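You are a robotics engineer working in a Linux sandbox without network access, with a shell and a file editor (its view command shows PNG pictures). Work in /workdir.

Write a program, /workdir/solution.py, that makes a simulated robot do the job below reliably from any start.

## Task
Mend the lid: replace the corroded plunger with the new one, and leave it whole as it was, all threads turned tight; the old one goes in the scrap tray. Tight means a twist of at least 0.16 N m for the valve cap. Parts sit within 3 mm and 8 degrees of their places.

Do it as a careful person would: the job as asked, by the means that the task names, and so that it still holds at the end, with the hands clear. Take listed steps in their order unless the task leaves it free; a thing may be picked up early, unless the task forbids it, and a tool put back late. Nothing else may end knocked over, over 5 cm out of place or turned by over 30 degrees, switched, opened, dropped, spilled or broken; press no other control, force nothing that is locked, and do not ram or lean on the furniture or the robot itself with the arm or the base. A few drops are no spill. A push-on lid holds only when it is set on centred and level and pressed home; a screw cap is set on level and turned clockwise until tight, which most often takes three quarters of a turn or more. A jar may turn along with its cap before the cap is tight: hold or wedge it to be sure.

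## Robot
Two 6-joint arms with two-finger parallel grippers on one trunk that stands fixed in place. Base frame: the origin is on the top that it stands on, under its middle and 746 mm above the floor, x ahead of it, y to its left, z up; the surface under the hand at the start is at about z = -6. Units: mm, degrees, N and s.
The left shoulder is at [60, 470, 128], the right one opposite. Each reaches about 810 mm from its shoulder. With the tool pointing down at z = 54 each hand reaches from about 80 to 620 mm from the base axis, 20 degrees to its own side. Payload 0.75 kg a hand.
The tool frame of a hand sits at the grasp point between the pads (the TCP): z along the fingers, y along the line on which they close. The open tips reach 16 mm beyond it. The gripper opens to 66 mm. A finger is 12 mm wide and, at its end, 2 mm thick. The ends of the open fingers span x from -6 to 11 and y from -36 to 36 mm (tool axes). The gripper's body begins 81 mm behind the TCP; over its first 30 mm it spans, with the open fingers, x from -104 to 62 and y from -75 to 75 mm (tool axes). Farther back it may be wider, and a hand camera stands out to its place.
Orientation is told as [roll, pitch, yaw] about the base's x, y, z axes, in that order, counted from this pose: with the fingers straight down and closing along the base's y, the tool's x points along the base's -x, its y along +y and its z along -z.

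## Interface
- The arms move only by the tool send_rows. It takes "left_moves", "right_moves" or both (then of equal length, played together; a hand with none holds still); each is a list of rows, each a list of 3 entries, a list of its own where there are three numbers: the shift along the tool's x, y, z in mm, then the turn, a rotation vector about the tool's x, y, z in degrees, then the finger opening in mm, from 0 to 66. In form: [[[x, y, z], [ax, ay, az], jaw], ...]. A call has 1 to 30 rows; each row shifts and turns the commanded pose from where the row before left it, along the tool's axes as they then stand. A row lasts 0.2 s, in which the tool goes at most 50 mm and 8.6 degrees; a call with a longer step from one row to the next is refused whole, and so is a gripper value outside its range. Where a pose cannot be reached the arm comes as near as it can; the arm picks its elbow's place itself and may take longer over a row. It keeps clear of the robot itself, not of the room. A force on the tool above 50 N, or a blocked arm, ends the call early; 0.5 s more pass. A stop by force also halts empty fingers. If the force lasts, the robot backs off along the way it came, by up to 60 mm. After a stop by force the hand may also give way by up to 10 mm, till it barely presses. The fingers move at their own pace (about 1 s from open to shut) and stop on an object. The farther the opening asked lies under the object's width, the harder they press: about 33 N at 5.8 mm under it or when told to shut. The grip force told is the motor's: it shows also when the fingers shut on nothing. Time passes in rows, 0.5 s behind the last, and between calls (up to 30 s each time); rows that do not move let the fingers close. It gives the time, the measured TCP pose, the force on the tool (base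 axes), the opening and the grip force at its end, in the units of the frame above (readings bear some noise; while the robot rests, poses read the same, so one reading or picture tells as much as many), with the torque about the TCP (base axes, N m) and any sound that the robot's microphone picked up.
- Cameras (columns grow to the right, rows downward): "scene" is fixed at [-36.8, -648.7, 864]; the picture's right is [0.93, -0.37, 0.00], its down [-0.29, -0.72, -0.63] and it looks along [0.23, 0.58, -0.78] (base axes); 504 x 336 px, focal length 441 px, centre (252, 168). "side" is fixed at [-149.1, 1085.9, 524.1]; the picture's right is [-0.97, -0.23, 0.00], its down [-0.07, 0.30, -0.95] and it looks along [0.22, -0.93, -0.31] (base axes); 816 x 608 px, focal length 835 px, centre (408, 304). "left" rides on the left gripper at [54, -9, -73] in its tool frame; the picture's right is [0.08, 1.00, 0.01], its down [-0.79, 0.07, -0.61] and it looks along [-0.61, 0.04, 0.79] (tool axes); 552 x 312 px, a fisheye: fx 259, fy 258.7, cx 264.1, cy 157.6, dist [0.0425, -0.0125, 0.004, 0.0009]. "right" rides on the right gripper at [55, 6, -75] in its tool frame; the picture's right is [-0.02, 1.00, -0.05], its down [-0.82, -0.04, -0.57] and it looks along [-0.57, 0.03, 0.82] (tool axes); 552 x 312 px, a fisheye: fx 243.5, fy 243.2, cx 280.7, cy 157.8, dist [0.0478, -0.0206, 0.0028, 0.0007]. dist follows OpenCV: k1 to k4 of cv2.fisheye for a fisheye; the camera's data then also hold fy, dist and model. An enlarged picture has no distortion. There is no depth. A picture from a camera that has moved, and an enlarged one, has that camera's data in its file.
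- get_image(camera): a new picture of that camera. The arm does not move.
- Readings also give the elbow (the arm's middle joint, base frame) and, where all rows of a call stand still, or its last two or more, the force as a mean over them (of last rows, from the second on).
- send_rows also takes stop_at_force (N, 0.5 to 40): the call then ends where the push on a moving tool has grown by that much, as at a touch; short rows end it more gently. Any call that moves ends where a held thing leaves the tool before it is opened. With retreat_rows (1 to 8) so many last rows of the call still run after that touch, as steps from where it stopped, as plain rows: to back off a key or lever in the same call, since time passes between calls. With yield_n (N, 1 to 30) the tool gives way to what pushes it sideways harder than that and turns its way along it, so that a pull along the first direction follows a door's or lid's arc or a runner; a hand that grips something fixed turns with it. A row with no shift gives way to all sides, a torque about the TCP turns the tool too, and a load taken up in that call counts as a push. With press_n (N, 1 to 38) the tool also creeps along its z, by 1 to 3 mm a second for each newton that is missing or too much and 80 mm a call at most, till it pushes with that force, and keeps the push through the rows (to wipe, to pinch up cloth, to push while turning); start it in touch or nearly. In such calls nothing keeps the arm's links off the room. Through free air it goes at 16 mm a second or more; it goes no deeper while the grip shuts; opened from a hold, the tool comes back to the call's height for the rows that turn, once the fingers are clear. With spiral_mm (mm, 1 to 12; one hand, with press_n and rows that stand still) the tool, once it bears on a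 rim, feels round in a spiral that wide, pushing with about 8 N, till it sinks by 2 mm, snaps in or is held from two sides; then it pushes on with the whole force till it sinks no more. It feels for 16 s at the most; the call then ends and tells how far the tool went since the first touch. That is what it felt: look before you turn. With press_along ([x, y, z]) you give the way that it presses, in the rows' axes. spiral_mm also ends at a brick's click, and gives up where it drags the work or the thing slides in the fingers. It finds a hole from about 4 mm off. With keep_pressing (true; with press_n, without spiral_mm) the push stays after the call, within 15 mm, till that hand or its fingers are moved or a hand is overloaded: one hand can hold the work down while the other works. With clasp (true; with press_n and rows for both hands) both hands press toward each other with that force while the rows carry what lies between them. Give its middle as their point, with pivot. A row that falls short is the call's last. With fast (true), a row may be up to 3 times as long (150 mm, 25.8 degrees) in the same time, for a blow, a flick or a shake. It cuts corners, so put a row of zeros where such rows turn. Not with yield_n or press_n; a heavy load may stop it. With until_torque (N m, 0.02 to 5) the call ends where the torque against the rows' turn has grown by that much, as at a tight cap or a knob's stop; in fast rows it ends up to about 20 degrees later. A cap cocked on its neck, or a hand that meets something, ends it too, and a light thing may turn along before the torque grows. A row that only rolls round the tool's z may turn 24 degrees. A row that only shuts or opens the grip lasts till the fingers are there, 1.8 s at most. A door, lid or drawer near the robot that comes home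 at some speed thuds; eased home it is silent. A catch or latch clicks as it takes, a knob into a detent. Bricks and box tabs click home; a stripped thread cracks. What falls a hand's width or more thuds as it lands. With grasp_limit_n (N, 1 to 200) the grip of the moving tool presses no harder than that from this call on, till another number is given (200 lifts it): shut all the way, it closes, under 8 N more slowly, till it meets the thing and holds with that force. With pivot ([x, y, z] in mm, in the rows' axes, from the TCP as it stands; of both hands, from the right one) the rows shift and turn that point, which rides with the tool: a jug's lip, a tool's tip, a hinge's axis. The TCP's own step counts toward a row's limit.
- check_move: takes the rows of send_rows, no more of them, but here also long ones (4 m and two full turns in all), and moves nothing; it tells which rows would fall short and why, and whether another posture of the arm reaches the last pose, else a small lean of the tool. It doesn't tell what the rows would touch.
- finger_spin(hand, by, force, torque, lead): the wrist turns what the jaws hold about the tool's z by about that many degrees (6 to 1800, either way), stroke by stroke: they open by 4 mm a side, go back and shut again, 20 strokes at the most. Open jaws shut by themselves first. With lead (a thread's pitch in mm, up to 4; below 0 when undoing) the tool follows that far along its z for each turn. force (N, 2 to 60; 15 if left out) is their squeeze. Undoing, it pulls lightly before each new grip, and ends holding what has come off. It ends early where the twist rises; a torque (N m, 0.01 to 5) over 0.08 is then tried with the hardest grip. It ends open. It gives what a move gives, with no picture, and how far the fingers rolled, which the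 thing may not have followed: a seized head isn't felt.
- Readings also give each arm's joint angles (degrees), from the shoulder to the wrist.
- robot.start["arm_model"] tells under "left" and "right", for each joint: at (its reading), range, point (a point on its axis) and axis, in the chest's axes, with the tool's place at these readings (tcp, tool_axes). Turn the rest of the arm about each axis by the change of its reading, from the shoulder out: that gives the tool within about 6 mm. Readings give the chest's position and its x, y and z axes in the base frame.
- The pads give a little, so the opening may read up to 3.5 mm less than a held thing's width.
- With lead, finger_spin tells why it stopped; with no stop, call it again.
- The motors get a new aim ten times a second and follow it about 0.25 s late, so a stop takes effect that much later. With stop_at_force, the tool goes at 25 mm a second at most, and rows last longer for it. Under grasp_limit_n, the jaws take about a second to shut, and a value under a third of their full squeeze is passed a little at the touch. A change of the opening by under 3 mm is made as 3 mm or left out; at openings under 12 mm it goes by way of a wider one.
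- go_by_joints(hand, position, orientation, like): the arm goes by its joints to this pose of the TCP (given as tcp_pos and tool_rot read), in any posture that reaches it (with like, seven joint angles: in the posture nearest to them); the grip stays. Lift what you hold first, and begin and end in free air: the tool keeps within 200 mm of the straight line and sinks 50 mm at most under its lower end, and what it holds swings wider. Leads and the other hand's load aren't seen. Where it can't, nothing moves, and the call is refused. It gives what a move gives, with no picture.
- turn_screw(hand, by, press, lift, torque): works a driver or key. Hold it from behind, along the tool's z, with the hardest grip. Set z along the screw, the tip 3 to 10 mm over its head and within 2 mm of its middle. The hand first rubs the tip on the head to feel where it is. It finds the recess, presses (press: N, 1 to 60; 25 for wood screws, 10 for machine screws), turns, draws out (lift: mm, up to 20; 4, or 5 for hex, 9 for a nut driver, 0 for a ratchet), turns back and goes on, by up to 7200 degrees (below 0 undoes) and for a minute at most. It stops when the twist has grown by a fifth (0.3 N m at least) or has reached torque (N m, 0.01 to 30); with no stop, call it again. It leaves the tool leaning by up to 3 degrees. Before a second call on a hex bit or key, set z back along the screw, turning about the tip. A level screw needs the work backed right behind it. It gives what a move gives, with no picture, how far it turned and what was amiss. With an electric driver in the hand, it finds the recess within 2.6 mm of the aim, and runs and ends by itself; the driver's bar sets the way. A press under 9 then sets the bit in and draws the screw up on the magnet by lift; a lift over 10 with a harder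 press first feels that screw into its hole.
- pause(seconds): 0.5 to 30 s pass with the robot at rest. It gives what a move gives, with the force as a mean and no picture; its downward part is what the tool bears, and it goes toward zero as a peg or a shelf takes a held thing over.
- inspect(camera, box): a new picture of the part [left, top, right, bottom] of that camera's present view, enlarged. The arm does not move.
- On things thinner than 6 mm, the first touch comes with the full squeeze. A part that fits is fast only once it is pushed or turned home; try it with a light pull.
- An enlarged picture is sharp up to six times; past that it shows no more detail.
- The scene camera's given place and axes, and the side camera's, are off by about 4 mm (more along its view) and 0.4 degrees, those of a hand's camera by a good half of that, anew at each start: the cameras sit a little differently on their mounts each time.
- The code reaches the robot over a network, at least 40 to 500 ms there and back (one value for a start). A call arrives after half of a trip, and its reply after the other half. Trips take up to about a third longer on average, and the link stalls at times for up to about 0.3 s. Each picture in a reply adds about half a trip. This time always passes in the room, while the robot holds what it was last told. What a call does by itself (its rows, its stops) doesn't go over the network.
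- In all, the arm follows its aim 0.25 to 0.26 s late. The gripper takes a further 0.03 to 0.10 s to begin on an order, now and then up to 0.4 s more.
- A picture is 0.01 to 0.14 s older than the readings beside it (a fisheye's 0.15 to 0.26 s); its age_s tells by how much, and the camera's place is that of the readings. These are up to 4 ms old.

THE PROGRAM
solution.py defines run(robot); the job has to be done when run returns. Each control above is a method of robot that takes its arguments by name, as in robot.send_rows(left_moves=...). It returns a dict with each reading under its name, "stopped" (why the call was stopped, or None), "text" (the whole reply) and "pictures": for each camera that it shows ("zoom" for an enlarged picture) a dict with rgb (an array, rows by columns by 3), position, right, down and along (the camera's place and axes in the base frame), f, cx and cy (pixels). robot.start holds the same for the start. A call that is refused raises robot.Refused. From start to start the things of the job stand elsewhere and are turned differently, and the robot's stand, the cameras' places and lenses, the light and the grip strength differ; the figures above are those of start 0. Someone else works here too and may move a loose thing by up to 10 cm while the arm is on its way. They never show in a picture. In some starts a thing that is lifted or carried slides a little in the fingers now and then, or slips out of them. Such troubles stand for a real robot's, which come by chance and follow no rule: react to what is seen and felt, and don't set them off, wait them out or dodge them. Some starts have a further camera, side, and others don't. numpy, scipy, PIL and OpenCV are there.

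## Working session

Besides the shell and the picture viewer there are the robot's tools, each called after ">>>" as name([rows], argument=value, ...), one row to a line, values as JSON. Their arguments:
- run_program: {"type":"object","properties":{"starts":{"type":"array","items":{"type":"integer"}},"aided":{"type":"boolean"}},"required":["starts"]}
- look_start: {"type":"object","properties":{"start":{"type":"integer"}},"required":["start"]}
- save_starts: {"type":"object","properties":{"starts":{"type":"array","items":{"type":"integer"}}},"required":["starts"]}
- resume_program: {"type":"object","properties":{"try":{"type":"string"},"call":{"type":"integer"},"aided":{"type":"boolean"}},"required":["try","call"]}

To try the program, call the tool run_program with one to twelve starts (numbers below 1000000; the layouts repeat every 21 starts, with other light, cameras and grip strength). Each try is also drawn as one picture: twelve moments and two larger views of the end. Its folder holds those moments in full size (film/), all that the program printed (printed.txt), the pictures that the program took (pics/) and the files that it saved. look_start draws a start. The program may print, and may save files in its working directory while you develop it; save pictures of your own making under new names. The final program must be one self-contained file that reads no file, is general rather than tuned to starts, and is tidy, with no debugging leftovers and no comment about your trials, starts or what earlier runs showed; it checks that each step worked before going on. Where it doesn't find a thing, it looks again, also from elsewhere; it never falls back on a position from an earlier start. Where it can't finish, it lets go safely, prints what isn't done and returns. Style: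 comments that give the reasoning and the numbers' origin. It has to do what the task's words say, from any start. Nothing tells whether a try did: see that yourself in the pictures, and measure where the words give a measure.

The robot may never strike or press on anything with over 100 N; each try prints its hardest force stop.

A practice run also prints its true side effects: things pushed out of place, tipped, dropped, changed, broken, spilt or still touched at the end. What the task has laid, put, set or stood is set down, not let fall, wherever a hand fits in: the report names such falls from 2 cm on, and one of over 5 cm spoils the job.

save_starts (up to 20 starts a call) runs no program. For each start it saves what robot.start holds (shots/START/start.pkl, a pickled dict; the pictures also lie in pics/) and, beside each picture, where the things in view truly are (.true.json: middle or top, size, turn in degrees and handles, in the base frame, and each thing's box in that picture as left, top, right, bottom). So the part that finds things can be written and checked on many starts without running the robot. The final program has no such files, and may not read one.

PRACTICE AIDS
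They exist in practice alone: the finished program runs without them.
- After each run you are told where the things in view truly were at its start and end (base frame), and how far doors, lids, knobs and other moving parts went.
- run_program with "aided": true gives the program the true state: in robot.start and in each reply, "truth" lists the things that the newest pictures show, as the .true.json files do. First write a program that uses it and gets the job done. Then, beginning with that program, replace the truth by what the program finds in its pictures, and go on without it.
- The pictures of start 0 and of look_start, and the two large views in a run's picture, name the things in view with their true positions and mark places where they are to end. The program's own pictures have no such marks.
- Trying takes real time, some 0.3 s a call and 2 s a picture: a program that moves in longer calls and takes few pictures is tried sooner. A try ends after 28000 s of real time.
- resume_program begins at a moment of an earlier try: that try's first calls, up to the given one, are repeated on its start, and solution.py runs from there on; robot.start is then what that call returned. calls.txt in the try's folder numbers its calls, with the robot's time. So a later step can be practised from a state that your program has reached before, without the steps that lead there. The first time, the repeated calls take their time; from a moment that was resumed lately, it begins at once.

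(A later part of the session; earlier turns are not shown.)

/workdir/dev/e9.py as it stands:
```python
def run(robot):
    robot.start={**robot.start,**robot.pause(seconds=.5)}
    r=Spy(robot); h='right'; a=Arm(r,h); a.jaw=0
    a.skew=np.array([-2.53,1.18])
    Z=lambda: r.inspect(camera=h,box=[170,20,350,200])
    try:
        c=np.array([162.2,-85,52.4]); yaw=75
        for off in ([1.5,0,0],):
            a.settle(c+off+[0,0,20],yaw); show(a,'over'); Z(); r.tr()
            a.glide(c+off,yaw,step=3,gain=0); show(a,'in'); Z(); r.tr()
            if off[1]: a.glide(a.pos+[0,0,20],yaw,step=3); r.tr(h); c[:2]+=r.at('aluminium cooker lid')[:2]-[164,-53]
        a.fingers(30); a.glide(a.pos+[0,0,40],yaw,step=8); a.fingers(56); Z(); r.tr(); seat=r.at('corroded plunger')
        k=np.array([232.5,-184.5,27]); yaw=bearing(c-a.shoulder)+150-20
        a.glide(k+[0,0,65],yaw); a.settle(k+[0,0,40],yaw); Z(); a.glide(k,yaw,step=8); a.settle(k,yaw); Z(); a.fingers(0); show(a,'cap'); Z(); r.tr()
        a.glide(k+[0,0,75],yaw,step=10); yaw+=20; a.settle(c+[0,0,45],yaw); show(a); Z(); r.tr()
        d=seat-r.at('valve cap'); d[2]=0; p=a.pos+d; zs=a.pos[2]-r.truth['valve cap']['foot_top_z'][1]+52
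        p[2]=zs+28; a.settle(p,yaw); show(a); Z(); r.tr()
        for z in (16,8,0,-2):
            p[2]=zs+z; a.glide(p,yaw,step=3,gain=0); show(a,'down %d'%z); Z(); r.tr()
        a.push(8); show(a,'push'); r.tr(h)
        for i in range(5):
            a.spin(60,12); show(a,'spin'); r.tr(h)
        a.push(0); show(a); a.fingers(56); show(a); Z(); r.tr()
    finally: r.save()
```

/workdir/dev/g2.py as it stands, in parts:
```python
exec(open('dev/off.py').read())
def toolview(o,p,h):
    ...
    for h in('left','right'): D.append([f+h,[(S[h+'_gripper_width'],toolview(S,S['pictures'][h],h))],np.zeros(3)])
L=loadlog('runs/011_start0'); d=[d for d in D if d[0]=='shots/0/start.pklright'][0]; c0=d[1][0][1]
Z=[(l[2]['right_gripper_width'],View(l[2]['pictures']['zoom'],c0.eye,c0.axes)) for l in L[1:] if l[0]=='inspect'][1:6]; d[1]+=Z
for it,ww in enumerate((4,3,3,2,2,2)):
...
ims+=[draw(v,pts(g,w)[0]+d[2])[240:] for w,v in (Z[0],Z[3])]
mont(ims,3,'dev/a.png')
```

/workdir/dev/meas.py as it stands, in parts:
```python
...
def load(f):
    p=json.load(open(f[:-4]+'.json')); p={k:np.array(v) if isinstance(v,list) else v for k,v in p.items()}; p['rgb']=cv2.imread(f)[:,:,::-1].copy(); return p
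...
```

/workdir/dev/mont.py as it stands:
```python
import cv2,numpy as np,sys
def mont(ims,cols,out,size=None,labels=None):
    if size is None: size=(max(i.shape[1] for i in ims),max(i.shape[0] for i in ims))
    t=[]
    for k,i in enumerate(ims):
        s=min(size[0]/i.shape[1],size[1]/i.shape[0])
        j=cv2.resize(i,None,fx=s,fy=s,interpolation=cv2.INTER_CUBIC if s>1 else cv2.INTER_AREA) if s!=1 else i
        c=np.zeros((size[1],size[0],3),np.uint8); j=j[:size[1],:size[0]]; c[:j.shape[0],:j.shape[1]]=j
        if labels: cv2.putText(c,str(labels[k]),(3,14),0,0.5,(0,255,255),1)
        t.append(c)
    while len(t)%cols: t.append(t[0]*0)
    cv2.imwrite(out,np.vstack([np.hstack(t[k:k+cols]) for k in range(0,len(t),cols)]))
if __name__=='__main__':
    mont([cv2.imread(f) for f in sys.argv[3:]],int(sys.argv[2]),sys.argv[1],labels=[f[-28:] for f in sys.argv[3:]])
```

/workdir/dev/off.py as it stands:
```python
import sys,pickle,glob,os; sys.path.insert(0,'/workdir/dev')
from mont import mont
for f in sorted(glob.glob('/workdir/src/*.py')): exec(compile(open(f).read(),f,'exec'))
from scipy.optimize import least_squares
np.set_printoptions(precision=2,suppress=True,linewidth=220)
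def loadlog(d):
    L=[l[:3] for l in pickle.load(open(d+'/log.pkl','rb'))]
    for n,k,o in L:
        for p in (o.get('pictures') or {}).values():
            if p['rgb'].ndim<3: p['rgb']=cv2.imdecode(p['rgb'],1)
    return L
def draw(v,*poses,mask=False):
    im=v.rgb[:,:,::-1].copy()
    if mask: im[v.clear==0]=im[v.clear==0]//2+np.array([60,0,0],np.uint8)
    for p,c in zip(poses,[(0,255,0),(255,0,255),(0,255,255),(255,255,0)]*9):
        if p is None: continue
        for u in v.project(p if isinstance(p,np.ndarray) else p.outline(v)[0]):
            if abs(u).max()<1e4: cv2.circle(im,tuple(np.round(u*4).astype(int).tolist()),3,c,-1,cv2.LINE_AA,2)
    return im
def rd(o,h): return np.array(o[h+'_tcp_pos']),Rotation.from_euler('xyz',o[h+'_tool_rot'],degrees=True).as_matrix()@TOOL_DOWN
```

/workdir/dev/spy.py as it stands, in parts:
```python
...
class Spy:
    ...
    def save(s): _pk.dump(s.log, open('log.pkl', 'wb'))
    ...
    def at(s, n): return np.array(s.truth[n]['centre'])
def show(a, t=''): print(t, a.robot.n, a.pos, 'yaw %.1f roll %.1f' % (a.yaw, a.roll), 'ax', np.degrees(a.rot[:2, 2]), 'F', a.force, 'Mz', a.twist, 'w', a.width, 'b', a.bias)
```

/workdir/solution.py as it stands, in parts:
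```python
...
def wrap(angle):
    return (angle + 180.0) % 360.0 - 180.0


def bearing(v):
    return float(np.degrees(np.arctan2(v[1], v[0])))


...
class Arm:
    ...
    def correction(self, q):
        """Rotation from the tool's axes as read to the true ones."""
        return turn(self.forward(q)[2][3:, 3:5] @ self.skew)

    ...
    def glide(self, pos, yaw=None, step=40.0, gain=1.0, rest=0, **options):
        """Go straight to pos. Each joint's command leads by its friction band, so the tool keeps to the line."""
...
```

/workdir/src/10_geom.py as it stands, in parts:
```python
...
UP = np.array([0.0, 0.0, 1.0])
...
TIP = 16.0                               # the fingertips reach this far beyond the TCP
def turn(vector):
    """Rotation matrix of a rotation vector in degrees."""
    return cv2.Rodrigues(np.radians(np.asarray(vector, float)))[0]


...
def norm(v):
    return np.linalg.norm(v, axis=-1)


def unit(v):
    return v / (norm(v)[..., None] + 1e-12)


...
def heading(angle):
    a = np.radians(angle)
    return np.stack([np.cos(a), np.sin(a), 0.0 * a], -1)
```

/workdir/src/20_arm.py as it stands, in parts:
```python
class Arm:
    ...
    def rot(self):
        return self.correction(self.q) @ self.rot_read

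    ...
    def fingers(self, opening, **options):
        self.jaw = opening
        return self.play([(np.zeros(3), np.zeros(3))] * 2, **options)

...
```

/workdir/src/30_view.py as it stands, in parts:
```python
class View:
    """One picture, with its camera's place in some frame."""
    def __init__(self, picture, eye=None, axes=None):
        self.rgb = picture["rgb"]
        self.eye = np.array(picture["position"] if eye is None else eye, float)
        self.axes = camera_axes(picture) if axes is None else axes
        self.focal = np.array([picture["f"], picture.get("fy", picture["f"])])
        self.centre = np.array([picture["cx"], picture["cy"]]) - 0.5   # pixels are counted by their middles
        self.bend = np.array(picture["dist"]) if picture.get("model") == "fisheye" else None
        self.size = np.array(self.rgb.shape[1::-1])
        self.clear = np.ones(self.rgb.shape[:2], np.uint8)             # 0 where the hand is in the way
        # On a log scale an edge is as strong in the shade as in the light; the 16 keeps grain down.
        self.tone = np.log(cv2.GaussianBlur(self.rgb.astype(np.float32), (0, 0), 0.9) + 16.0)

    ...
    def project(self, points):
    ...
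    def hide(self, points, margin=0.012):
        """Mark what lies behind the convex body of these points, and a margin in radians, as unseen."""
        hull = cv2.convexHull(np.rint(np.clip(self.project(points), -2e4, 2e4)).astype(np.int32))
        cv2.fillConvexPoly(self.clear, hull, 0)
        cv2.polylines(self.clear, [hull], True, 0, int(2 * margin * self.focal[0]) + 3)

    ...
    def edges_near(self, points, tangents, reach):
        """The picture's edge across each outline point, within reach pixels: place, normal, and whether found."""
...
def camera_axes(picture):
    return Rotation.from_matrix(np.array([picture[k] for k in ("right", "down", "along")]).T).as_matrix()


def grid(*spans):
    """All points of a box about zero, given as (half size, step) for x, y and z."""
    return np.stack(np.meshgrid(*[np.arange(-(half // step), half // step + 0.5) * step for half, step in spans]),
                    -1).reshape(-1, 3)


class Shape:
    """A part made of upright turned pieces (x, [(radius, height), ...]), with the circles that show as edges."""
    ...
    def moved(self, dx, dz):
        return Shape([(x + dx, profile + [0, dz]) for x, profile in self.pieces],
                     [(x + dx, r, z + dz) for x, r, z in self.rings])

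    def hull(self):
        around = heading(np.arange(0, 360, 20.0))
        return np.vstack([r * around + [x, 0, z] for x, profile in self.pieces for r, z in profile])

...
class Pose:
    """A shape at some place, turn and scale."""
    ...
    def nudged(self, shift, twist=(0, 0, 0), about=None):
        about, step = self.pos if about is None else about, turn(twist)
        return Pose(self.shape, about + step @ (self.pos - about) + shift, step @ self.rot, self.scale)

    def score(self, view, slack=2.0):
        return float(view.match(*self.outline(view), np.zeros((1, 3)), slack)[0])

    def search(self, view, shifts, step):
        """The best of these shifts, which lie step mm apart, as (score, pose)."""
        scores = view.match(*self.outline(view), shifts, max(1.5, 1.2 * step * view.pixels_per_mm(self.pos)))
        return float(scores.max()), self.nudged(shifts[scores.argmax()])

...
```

```bash
cd /workdir && cat > src/35_shapes.py <<'E'
def finger(side, opening, back):
    """The four corners of a finger's cross-section, back mm behind its tip, in the tool's axes.
    The numbers are a fit of straight edges to pictures of the fingers."""
    front, rear = 8.57 + 0.2 * back, -1.24 - 0.348 * back
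    inner, outer = opening / 2 + 0.093 * back, opening / 2 + 1.3 + 0.447 * back
    return np.array([[x, side * y, TIP - back] for x, y in ((front, outer), (front, inner), (rear, inner), (rear, outer))])


def finger_edges(opening):
    ends = [(finger(side, opening, 0), finger(side, opening, 28)) for side in (-1, 1)]
    return Shape([], [], [line for tip, back in ends
                          for line in ((tip[0], back[0]), (tip[1], tip[2]), (tip[2], back[2]))])


E
cat > dev/g3.py <<'E'
exec(open('dev/off.py').read())
S=pickle.load(open('shots/0/start.pkl','rb')); P,R=rd(S,'right'); p=S['pictures']['right']; ce=R.T@(p['position']-P); ca=R.T@camera_axes(p); off=np.array([2.61,-2.9,1.02])
C=turn([-2.1,-1.5,0]); D=[]
for run,sel in (('009',None),('012',(0,1)),('013',(0,1,3,4)),('014',(2,)),('015',(0,2,12)),('016',(0,1)),('018',(4,5))):
    L=loadlog(f'runs/{run}_start0'); w=66; i=-1; T={}
    for n,k,o in L[1:]:
        w=o.get('right_gripper_width',w); T.update({t['name']:t for t in o.get('truth') or []})
        if n=='inspect' and k['camera']=='right':
            i+=1
            if sel and i not in sel or (sel is None and w<40): continue
            p=o['pictures']['zoom']; R=camera_axes(p)@ca.T; P=p['position']-R@ce; R=C@R
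            v=View(p,P+R@(ce-off),R@ca)
            for s in(-1,1): v.hide(P+np.vstack([finger(s,w,0),finger(s,w,70)])@R.T)
            if w<20: v.hide(P+np.array([[x,y,z] for x in(-8,10) for y in(-8,8) for z in(0,31)])@R.T)
            kind='cap' if run in('009','016') or (run,i)==('015',12) else 'plg' if (run,i) in(('012',0),('012',1),('013',0),('013',1),('015',2)) else 'seat'
            t=T['aluminium cooker lid']; D.append([v,kind,np.array(t['centre'][:2]+[-5])-[3,-1,0],t['yaw']])
print([d[1] for d in D])
G=dict(zr=4,zb=26.5,rb=10.6,rbi=6.7,xv=-36,zv=45,rv=9,rw=11,xs=36,zh=24,rh=14,ph=0,zs=40,rs=7.2,ri=5.8,zp=52.7,zc=57.3); K=list(G)
def parts(g,kind):
    g=type('g',(),g); hx=[heading(g.ph+60.*i)*g.rh+[g.xs,0,g.zh] for i in range(7)]
    pieces=[(0,[(74.85,0),(74.85,g.zr),(66,10),(52,15.5),(36,19),(0,21)]),(0,[(g.rb,21),(g.rb,g.zb)]),(g.xv,[(g.rw,g.zv-16),(g.rw,g.zv-2),(g.rv,g.zv)]),(g.xs,[(12,19),(12,g.zh),(8,g.zh+.01),(8,g.zs-1),(g.rs,g.zs)])]
    rings=[(0,74.85,g.zr),(0,74.85,0),(0,g.rb,g.zb),(0,g.rbi,g.zb),(g.xv,g.rv,g.zv)]
    if kind=='seat': rings+=[(g.xs,g.rs,g.zs),(g.xs,g.ri,g.zs)]
    if kind=='plg': rings+=[(g.xs,6,g.zp),(g.xs,7,g.zp-1.05)]; pieces+=[(g.xs,[(7,g.zp-13),(7,g.zp-1.05),(6,g.zp)])]
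    if kind=='cap': rings+=[(g.xs,12,g.zc),(g.xs,1.8,g.zc)]; pieces+=[(g.xs,[(12.9,g.zc-33),(12.9,g.zc-21),(13.75,g.zc-20.9),(13.75,g.zc-3),(12,g.zc)])]
    return Shape(pieces,rings,list(zip(hx,hx[1:])))
def allpts(sh):
    a=np.linspace(0,360,60,endpoint=False); t=np.linspace(.15,.85,8)
    return np.vstack([r*heading(a)+[x,0,z] for x,r,z in sh.rings]+[p+np.outer(t,q-p) for p,q in sh.lines]),np.vstack([heading(a+90) for _ in sh.rings]+[np.tile(unit(q-p),(8,1)) for p,q in sh.lines])
def vis(sh,P,eye):
    sight=P[:,None]+unit(eye-P)[:,None]*np.geomspace(.6,70,16)[:,None]; seen=np.ones(len(P),bool)
    for x,pr in sh.pieces: seen&=(norm(sight[...,:2]-[x,0])>np.interp(sight[...,2],pr[:,1],pr[:,0],left=0,right=0)-.05).all(1)
    return seen
G['ph']=float(sys.argv[1]); PO=[]
for v,kind,c,yaw in D:
    s,p=Pose(parts(G,kind),c,turn(yaw*UP),.94).search(v,grid((10,1),(10,1),(6,2)),1.5); p=p.fit(v,[5,5,5,1,1,3],(10,8,6,4,3)); PO.append(p)
g=np.array([G[k] for k in K],float); n=len(K)
for w in (6,5,4,3,2):
    E=[]
    for (v,kind,_,_),p in zip(D,PO):
        P,T=allpts(p.shape); e,nn,ok=v.edges_near(p.at(P),T@p.rot.T,w*v.focal[0]/700); E.append((e,nn,ok&vis(p.shape,P,(v.eye-p.pos)@p.rot/.94)))
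    def f(x):
        A={k:allpts(parts(dict(zip(K,x[:n])),k))[0] for k in('cap','plg','seat')}; r=[]
        for i,(d,p,(e,nn,ok)) in enumerate(zip(D,PO,E)):
            y=x[n+6*i:n+6*i+6]; r+=[((d[0].project(p.nudged(y[:3],y[3:]).at(A[d[1]]))-e)*nn).sum(1)[ok],y[3:]]
        return np.concatenate(r+[(x[:n]-g)*.1])
    r=least_squares(f,np.r_[g,np.zeros(6*len(D))],loss='cauchy',f_scale=w/4,max_nfev=8); g=r.x[:n]; G=dict(zip(K,g))
    PO=[p.nudged(r.x[n+6*i:n+6*i+3],r.x[n+6*i+3:n+6*i+6]) for i,p in enumerate(PO)]
    for p,d in zip(PO,D): p.shape=parts(G,d[1])
    print({k:round(float(v),2) for k,v in G.items()},np.median(abs(r.fun)))
for p,d in zip(PO,D): print(d[1],p.pos,p.at([36,0,40]),np.degrees(p.rot[:2,2]),round(p.score(d[0]),2))
mont([draw(D[i][0],PO[i],mask=True) for i in (0,-11,-8,-4,-2,-1)],3,'dev/a.png')
E
time python3 dev/g3.py 0
```

```text
['plg', 'plg', 'plg', 'plg', 'seat', 'seat', 'seat', 'seat', 'plg', 'cap', 'cap', 'cap', 'seat', 'seat']
{'zr': 2.86, 'zb': 24.05, 'rb': 10.98, 'rbi': 6.81, 'xv': -34.15, 'zv': 46.1, 'rv': 8.92, 'rw': 11.0, 'xs': 35.84, 'zh': 21.36, 'rh': 14.0, 'ph': 0.39, 'zs': 37.87, 'rs': 6.88, 'ri': 5.88, 'zp': 51.15, 'zc': 57.24} 0.487992157350076
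{'zr': 0.18, 'zb': 21.21, 'rb': 11.0, 'rbi': 6.82, 'xv': -35.07, 'zv': 42.28, 'rv': 8.98, 'rw': 11.0, 'xs': 35.89, 'zh': 18.6, 'rh': 13.93, 'ph': 0.71, 'zs': 35.12, 'rs': 6.79, 'ri': 5.94, 'zp': 48.53, 'zc': 54.37} 0.4075677195567636
{'zr': 0.07, 'zb': 20.97, 'rb': 11.01, 'rbi': 6.83, 'xv': -35.28, 'zv': 41.84, 'rv': 8.98, 'rw': 11.0, 'xs': 35.78, 'zh': 18.33, 'rh': 14.03, 'ph': 0.33, 'zs': 34.66, 'rs': 6.77, 'ri': 5.97, 'zp': 48.04, 'zc': 54.31} 0.3677788740762825
{'zr': 0.02, 'zb': 20.8, 'rb': 11.02, 'rbi': 6.84, 'xv': -35.5, 'zv': 41.41, 'rv': 8.97, 'rw': 11.0, 'xs': 35.74, 'zh': 18.31, 'rh': 14.07, 'ph': 0.03, 'zs': 34.37, 'rs': 6.75, 'ri': 6.0, 'zp': 47.72, 'zc': 54.23} 0.31266838314619716
{'zr': 0.02, 'zb': 20.76, 'rb': 11.02, 'rbi': 6.84, 'xv': -35.62, 'zv': 41.28, 'rv': 8.97, 'rw': 11.0, 'xs': 35.69, 'zh': 18.22, 'rh': 14.08, 'ph': -0.19, 'zs': 34.33, 'rs': 6.73, 'ri': 6.03, 'zp': 47.51, 'zc': 54.28} 0.32094220832433806
plg [161.   -51.02   2.39] [161.7  -84.98  39.87] [ 0.37 -0.19] 0.79
plg [161.84 -51.12   2.39] [162.22 -85.02  39.93] [ 0.48 -0.1 ] 0.73
plg [160.91 -50.99   2.03] [161.61 -84.95  39.51] [ 0.36 -0.19] 0.78
plg [161.71 -50.97   2.67] [162.15 -84.89  40.2 ] [ 0.52 -0.12] 0.75
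seat [161.67 -51.56   2.15] [164.21 -85.14  39.9 ] [0.33 0.27] 0.57
seat [159.69 -51.28   4.55] [161.63 -86.02  41.26] [ 1.39 -1.42] 0.6
seat [161.72 -51.72   4.02] [163.89 -86.55  40.64] [ 1.2  -1.57] 0.55
seat [161.43 -51.52   2.68] [163.95 -85.84  39.75] [ 0.46 -0.85] 0.55
plg [161.62 -51.31   2.3 ] [163.04 -85.05  39.96] [0.7  0.14] 0.74
cap [162.23 -51.43   3.64] [162.89 -85.83  40.72] [ 0.4  -0.87] 0.72
cap [162.2  -53.16   2.65] [162.44 -87.19  40.08] [ 0.31 -0.3 ] 0.77
cap [160.96 -52.83   1.43] [160.98 -86.41  39.26] [0.41 0.38] 0.72
seat [160.91 -51.39   2.68] [162.85 -85.56  39.94] [ 0.51 -0.56] 0.41
seat [171.12 -54.29   3.47] [172.27 -88.    41.16] [0.23 0.17] 0.55
real	0m11.204s
user	0m14.944s
sys	0m0.494s
```

```bash
cd /workdir && sed -i 's/rings=\[(0,74.85,g.zr),(0,74.85,0),/rings=[(0,74.85,4),/; s/^G=dict(.*; K=/G=dict(zr=4,zb=25,rb=11,rbi=6.8,xv=-36,zv=45,rv=9,rw=11,xs=36,zh=22.5,rh=14,ph=0,zs=38.5,rs=7.3,ri=6,zp=52,zc=58); K=/' dev/g3.py && python3 dev/g3.py 0 | tail -16
```

```text
{'zr': 4.0, 'zb': 24.67, 'rb': 11.05, 'rbi': 6.86, 'xv': -36.07, 'zv': 44.68, 'rv': 9.03, 'rw': 11.0, 'xs': 35.89, 'zh': 22.47, 'rh': 13.96, 'ph': 0.88, 'zs': 38.49, 'rs': 6.72, 'ri': 6.04, 'zp': 51.77, 'zc': 58.24} 0.3023615032128623
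{'zr': 4.0, 'zb': 24.65, 'rb': 11.05, 'rbi': 6.86, 'xv': -36.19, 'zv': 44.55, 'rv': 9.03, 'rw': 11.0, 'xs': 35.85, 'zh': 22.5, 'rh': 13.95, 'ph': 1.0, 'zs': 38.45, 'rs': 6.7, 'ri': 6.03, 'zp': 51.58, 'zc': 58.34} 0.30704383441066674
plg [160.97 -51.01  -1.3 ] [161.61 -84.91  36.24] [ 0.43 -0.1 ] 0.72
plg [161.7  -51.15  -1.27] [162.08 -85.01  36.32] [ 0.72 -0.02] 0.67
plg [160.9  -50.96  -1.71] [161.56 -84.87  35.83] [ 0.39 -0.1 ] 0.71
plg [161.61 -51.    -1.  ] [162.03 -84.86  36.58] [ 0.7  -0.04] 0.68
seat [161.6  -51.55  -1.16] [164.13 -85.34  36.39] [ 0.54 -0.04] 0.4
seat [160.04 -50.9   -1.2 ] [162.49 -84.72  36.34] [ 0.44 -0.08] 0.5
seat [161.63 -51.63  -0.36] [163.58 -86.07  36.64] [ 0.96 -0.97] 0.33
seat [161.42 -51.48  -1.34] [163.65 -85.67  35.88] [ 0.39 -0.62] 0.34
plg [161.47 -51.34  -1.42] [162.93 -85.    36.31] [0.91 0.24] 0.66
cap [162.36 -51.64  -0.41] [162.96 -85.75  36.94] [ 0.05 -0.42] 0.65
cap [162.14 -53.29  -1.41] [162.39 -87.19  36.14] [ 0.42 -0.08] 0.71
cap [161.07 -52.96  -2.66] [161.04 -86.5   35.21] [0.12 0.46] 0.65
seat [160.72 -51.34  -1.07] [162.82 -85.39  36.28] [ 0.85 -0.37] 0.45
seat [170.95 -53.14  -0.93] [172.22 -87.05  36.59] [ 0.59 -0.12] 0.53
```

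View /workdir/dev/a.png

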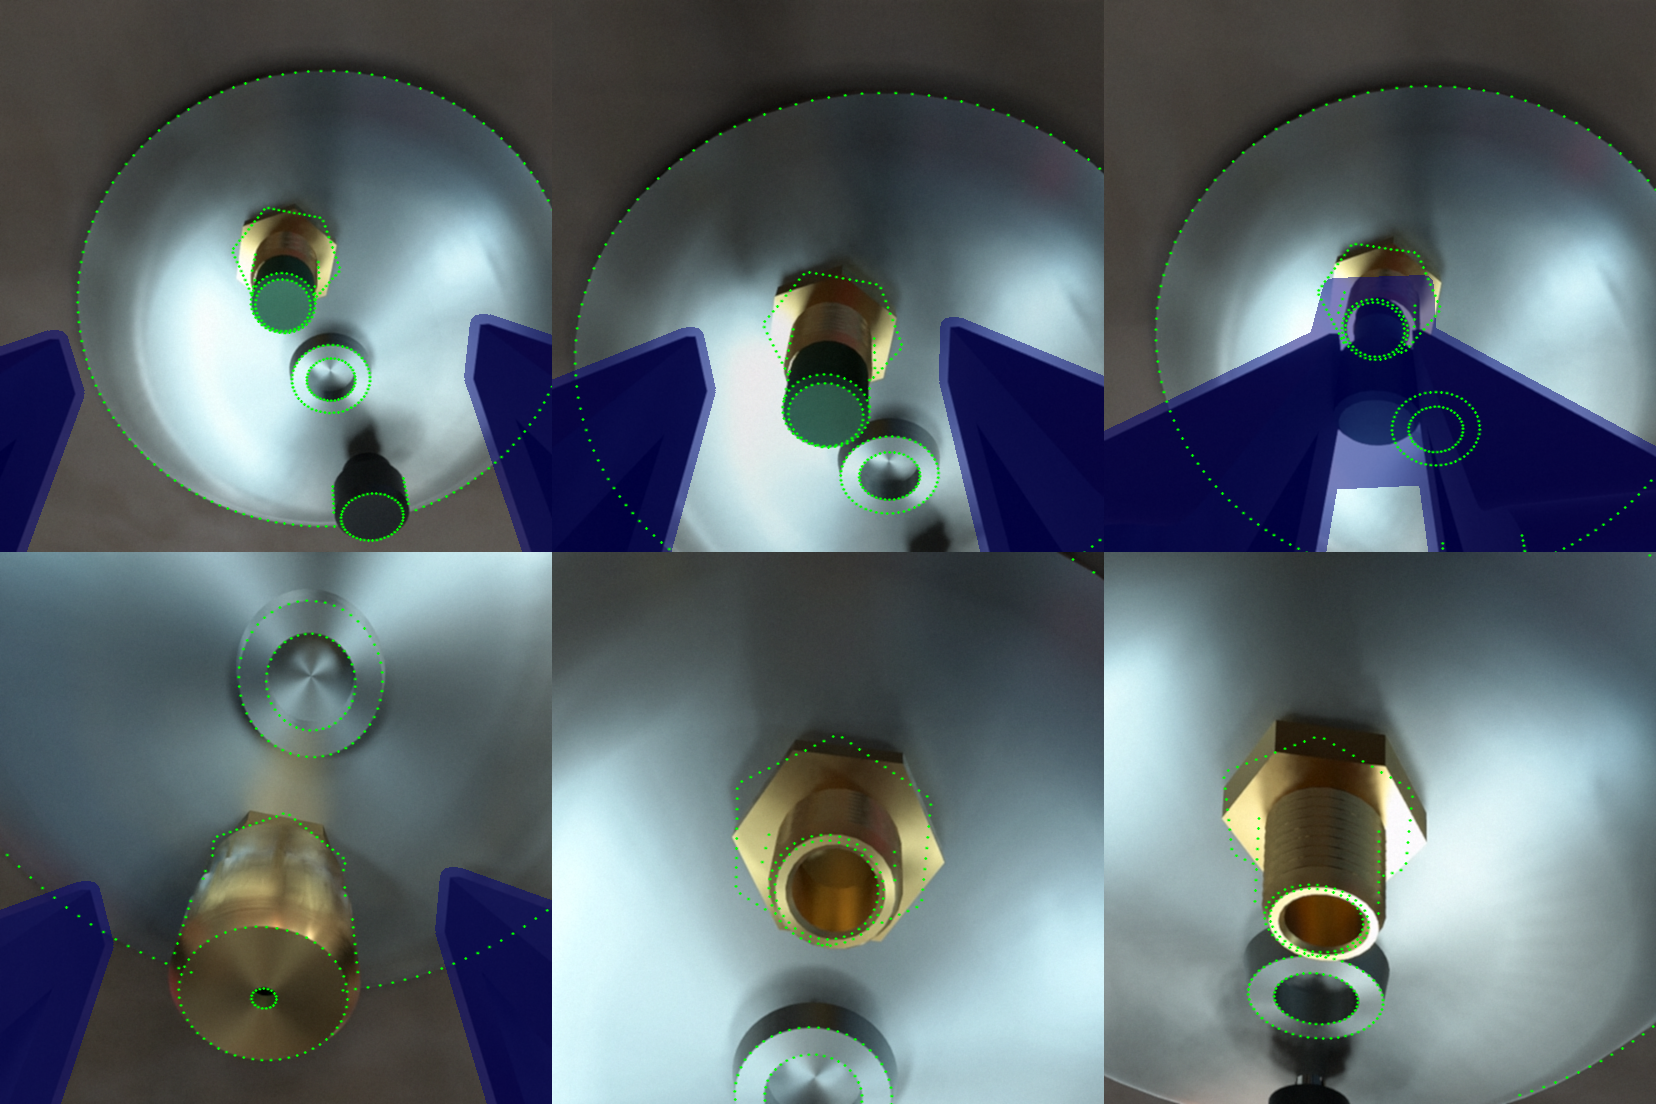

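```bash
cd /workdir && python3 dev/g3.py 30 | tail -16
```

```text
{'zr': 4.0, 'zb': 24.85, 'rb': 11.04, 'rbi': 6.84, 'xv': -35.72, 'zv': 45.25, 'rv': 9.0, 'rw': 11.0, 'xs': 35.81, 'zh': 23.79, 'rh': 13.61, 'ph': 30.07, 'zs': 38.88, 'rs': 7.06, 'ri': 5.77, 'zp': 51.8, 'zc': 58.37} 0.2633619065752605
{'zr': 4.0, 'zb': 24.89, 'rb': 11.04, 'rbi': 6.85, 'xv': -35.91, 'zv': 45.08, 'rv': 9.0, 'rw': 11.0, 'xs': 35.82, 'zh': 23.8, 'rh': 13.61, 'ph': 30.05, 'zs': 38.84, 'rs': 7.06, 'ri': 5.78, 'zp': 51.73, 'zc': 58.51} 0.26815259878533826
plg [161.05 -51.    -1.5 ] [161.69 -84.92  36.03] [ 0.28 -0.12] 0.82
plg [162.02 -51.08  -1.58] [162.32 -84.94  36.  ] [-0.1  -0.03] 0.8
plg [160.96 -50.99  -1.85] [161.61 -84.91  35.67] [ 0.26 -0.12] 0.81
plg [161.87 -50.95  -1.26] [162.23 -84.83  36.31] [-0.04 -0.05] 0.81
seat [161.65 -51.56  -1.12] [162.54 -85.57  36.33] [ 0.65 -0.26] 0.55
seat [160.05 -50.91  -1.27] [160.97 -84.89  36.2 ] [ 0.38 -0.22] 0.82
seat [161.62 -51.65  -0.51] [162.58 -85.88  36.72] [ 0.97 -0.6 ] 0.47
seat [161.39 -51.5   -1.11] [162.29 -85.51  36.33] [ 0.75 -0.26] 0.53
plg [161.31 -51.37  -1.61] [162.88 -85.03  36.13] [1.12 0.27] 0.72
cap [162.24 -51.54  -0.48] [162.89 -85.74  36.79] [ 0.3  -0.55] 0.72
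cap [162.15 -53.28  -1.51] [162.4  -87.17  36.05] [ 0.39 -0.07] 0.76
cap [160.91 -52.88  -2.73] [160.93 -86.47  35.09] [0.47 0.37] 0.68
seat [160.9  -51.19  -1.77] [161.8  -85.22  35.65] [ 0.43 -0.29] 0.94
seat [171.04 -54.59  -0.28] [171.35 -88.15  37.57] [0.4  0.43] 0.86
```

```bash
cd /workdir && python3 - <<'E'
exec(open('dev/off.py').read())
ims=[]
for i in (1,3,5,7,17,18):
    S=pickle.load(open(f'shots/{i}/start.pkl','rb')); v=View(S['pictures']['side'])
    P=np.vstack([[[x,0,z] for z in range(0,401,25)] for x in (0,-50,-100)]).astype(float)
    im=draw(v,P); u=v.project(np.array([50.,0,180])).astype(int); x0=int(np.clip(u[0]-200,0,v.size[0]-400)); y0=int(np.clip(u[1]-200,0,max(0,v.size[1]-400))); ims.append(cv2.resize(im[y0:y0+400,x0:x0+400],(500,500))); print(v.eye)
mont(ims,3,'dev/a.png')
E
```

```text
[-341.   966.9  559.1]
[-1062.3   855.6   451. ]
[-292.4  540.8  478.4]
[-1010.3   907.9   707.7]
[-1096.6   914.6   483.8]
[-400.1 -632.9  307.4]
```

View /workdir/dev/a.png

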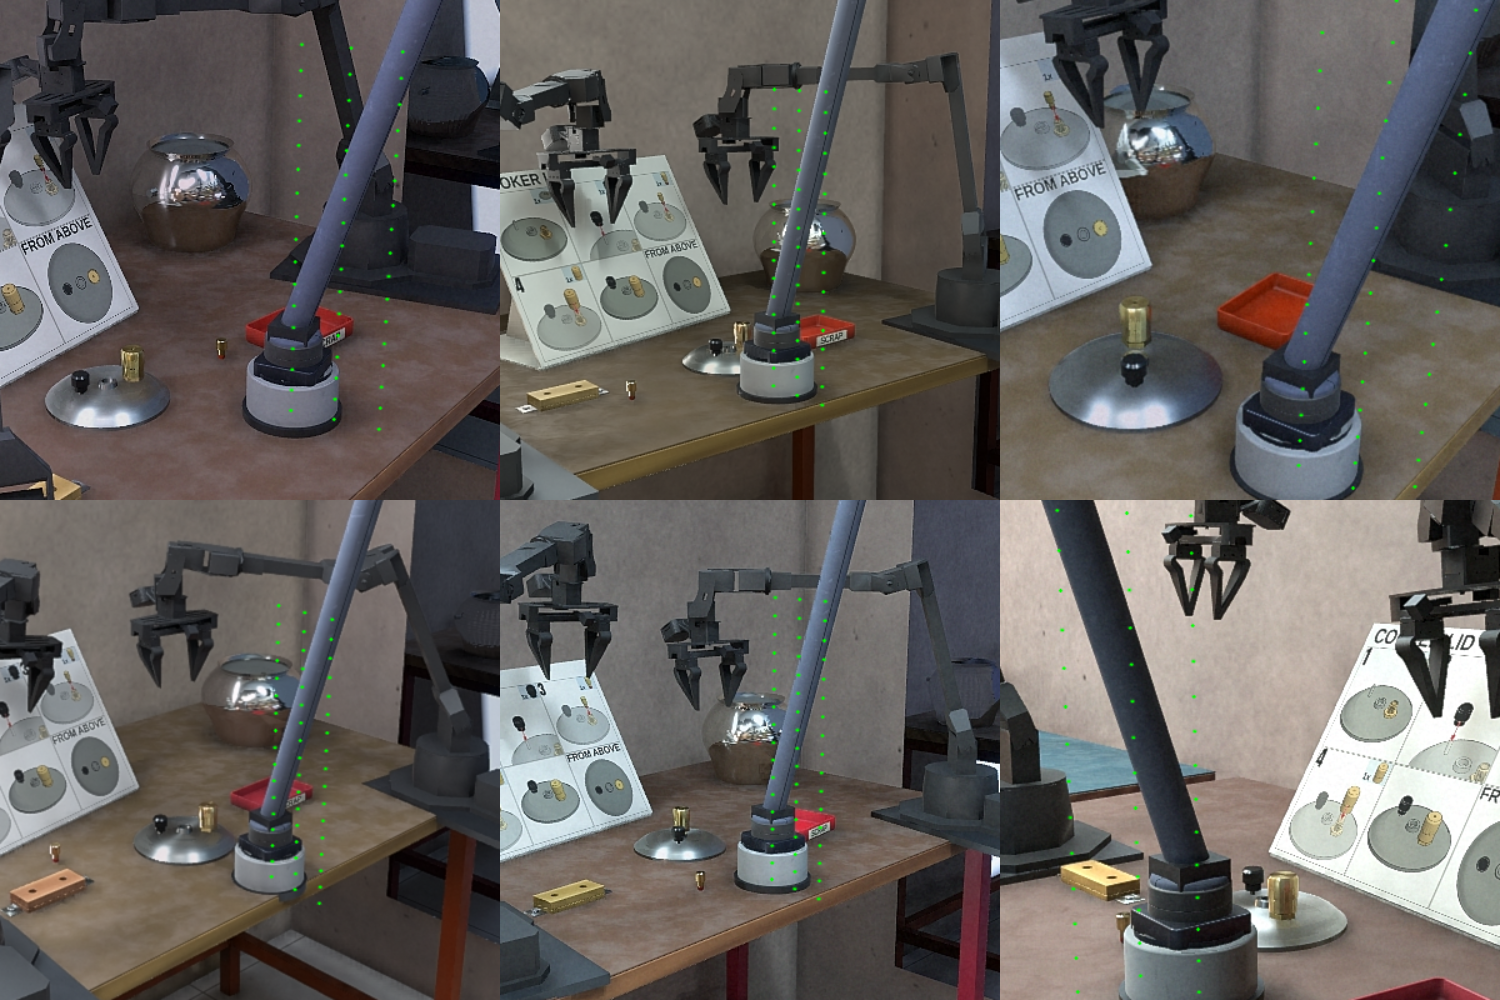

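```bash
cd /workdir && cat >> src/35_shapes.py <<'E'
# The parts as measured in close pictures, for a lid 150 mm across; all of them scale with the lid.
# Heights count from each part's foot, and the lid's x points from its middle to the valve.
PLUNGER = Shape([(0, [(3, 0), (4.5, 3), (4.5, 14), (7, 14.01), (7, 26), (6, 27)])],
                [(0, 4.5, 5.6), (0, 7, 14), (0, 7, 26), (0, 6, 27)])
CAP = Shape([(0, [(12.9, 0), (12.9, 12), (13.75, 12.01), (13.75, 30), (12, 32.9)])],
            [(0, 12.9, 0), (0, 12, 32.9), (0, 1.8, 32.9)])
RIM = Shape([], [(0, 74.85, 4)])
VALVE_X, SEAT_TOP, NUT_TOP = 35.9, 38.85, 23.8
NUT = 13.6 * heading(np.arange(30.0, 400.0, 60.0)) + [VALVE_X, 0, NUT_TOP]
LID = RIM + Shape([(0, [(74.85, 0), (74.85, 4), (66, 10), (52, 15.5), (36, 19), (0, 21)]),        # dome
                   (0, [(11, 21), (11, 24.9)]),                                                   # boss
                   (-35.9, [(11, 29), (11, 43), (9, 45.1)]),                                      # vent weight
                   (VALVE_X, [(11.7, 19), (11.7, NUT_TOP), (8, 23.81), (8, 37.9), (7, SEAT_TOP)])],  # seat
                  [(0, 11, 24.9), (0, 6.85, 24.9), (-35.9, 9, 45.1)], zip(NUT, NUT[1:]))
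SEATED_FOOT = SEAT_TOP - 14              # a seated plunger's head rests on the seat
LID_EMPTY = LID + Shape([], [(VALVE_X, 7.06, SEAT_TOP), (VALVE_X, 5.8, SEAT_TOP)])
LID_PLUNGER = LID + PLUNGER.moved(VALVE_X, SEATED_FOOT)
LID_CAPPED = LID + CAP.moved(VALVE_X, NUT_TOP)


E
cat > src/40_hand.py <<'E'
class Hand(Arm):
    """An arm with its camera, and with what it holds."""

    def __init__(self, robot, hand):
        super().__init__(robot, hand)
        self.lens = robot.start["pictures"][hand]
        self.eye_told = self.rot_read.T @ (self.lens["position"] - self.pos)
        self.eye_axes = self.rot_read.T @ camera_axes(self.lens)
        self.eye = self.eye_told         # in the tool's axes; calibrate() puts it right
        self.held = None                 # the held part's pose in the tool's axes

    def snap(self, point=None, radius=None):
        """A picture: the whole fisheye, or enlarged round a point that is given in the tool's axes."""
        if point is None:
            return self.robot.get_image(camera=self.hand)["pictures"][self.hand]
        return enlarge(self.robot, self.hand, View(self.lens, self.eye, self.eye_axes), point, radius)

    def view_of(self, picture):
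        """The picture as seen in the base frame, with the fingers and their load blanked out."""
        read = camera_axes(picture) @ self.eye_axes.T
        pos, rot = picture["position"] - read @ self.eye_told, self.correction(self.q) @ read
        view = View(picture, pos + rot @ self.eye, rot @ self.eye_axes)
        for side in (-1, 1):
            view.hide(pos + np.vstack([finger(side, self.width, back) for back in (0, 70)]) @ rot.T)
        if self.held:
            view.hide(pos + self.held.at(self.held.shape.hull()) @ rot.T)
        return view

    def look(self, point=None, radius=None):
        return self.view_of(self.snap(None if point is None else (point - self.pos) @ self.rot, radius))


def enlarge(robot, camera, view, point, radius):
    """An enlarged picture of what lies within radius of a point, as far as the camera's field goes."""
    point = np.asarray(point, float)
    half = int(min(view.focal[0] * np.arctan(radius / norm(point - view.eye)), view.size[1] / 2))
    middle = np.clip(view.project(point), half, view.size - half).astype(int)
    return robot.inspect(camera=camera, box=np.r_[middle - half, middle + half].tolist())["pictures"]["zoom"]


E
cat > dev/e13.py <<'E'
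def run(robot):
    r=Spy(robot); H={h:Hand(r,h) for h in('left','right')}; sg={'left':1,'right':-1}
    def park(a):
        a.glide([200,a.pos[1],max(a.pos[2],200 if a.pos[2]>190 else 130)]); a.glide([250,430*sg[a.hand],250],0)
    try:
        for h in sorted(H,key=lambda h:-H[h].pos[1]*sg[h]): park(H[h])
        v=View(r.get_image(camera='scene')['pictures']['scene'])
        for x in (55,225):
            for y in (-240,0,240): enlarge(r,'scene',v,[x,y,10],150)
        for h,a in H.items():
            a.glide([220,230*sg[h],280],-90*sg[h],rest=2); show(a); a.look(); a.look(np.array([150,200*sg[h],0]),220)
            X=r.at('new plunger') if 'new plunger' in r.truth else np.zeros(3)
            if X[1]*sg[h]>0:
                yaw=bearing(X); yaw=bearing(X-a.shoulder)+np.clip(wrap(yaw-bearing(X-a.shoulder)),-160,160)
                a.glide([220,230*sg[h],200],yaw); a.glide(X+[0,0,150],rest=2); a.look(X,130); a.glide(X+[0,0,55],step=15,rest=2); show(a); a.look(X,45); a.snap([3,0,10],48); a.glide(X+[0,0,150]); a.glide([220,230*sg[h],200])
            c=r.at('valve cap'); L=r.at('aluminium cooker lid'); az=bearing(L-a.shoulder)
            for back,z in ((90,230),(25,110)):
                p=L-heading(az)*back; p[2]=z
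                while norm(p-a.shoulder+[0,0,200])>595: p-=5*heading(az)
                p[0]=max(p[0],150)
                a.glide(p,az,rest=2); show(a); a.look(L,105)
            a.snap([3,0,10],48)
            park(a)
        a=H['left']; d=a.aim[1].T@(np.array([30,40,110])-a.aim[0]); print(r.check_move(left_moves=[[(d/10).tolist(),[0,0,0],66]]*10)['text'])
    finally: r.save()
E
cat src/*.py dev/spy.py dev/e13.py > solution.py
```

```text
(no output)
```

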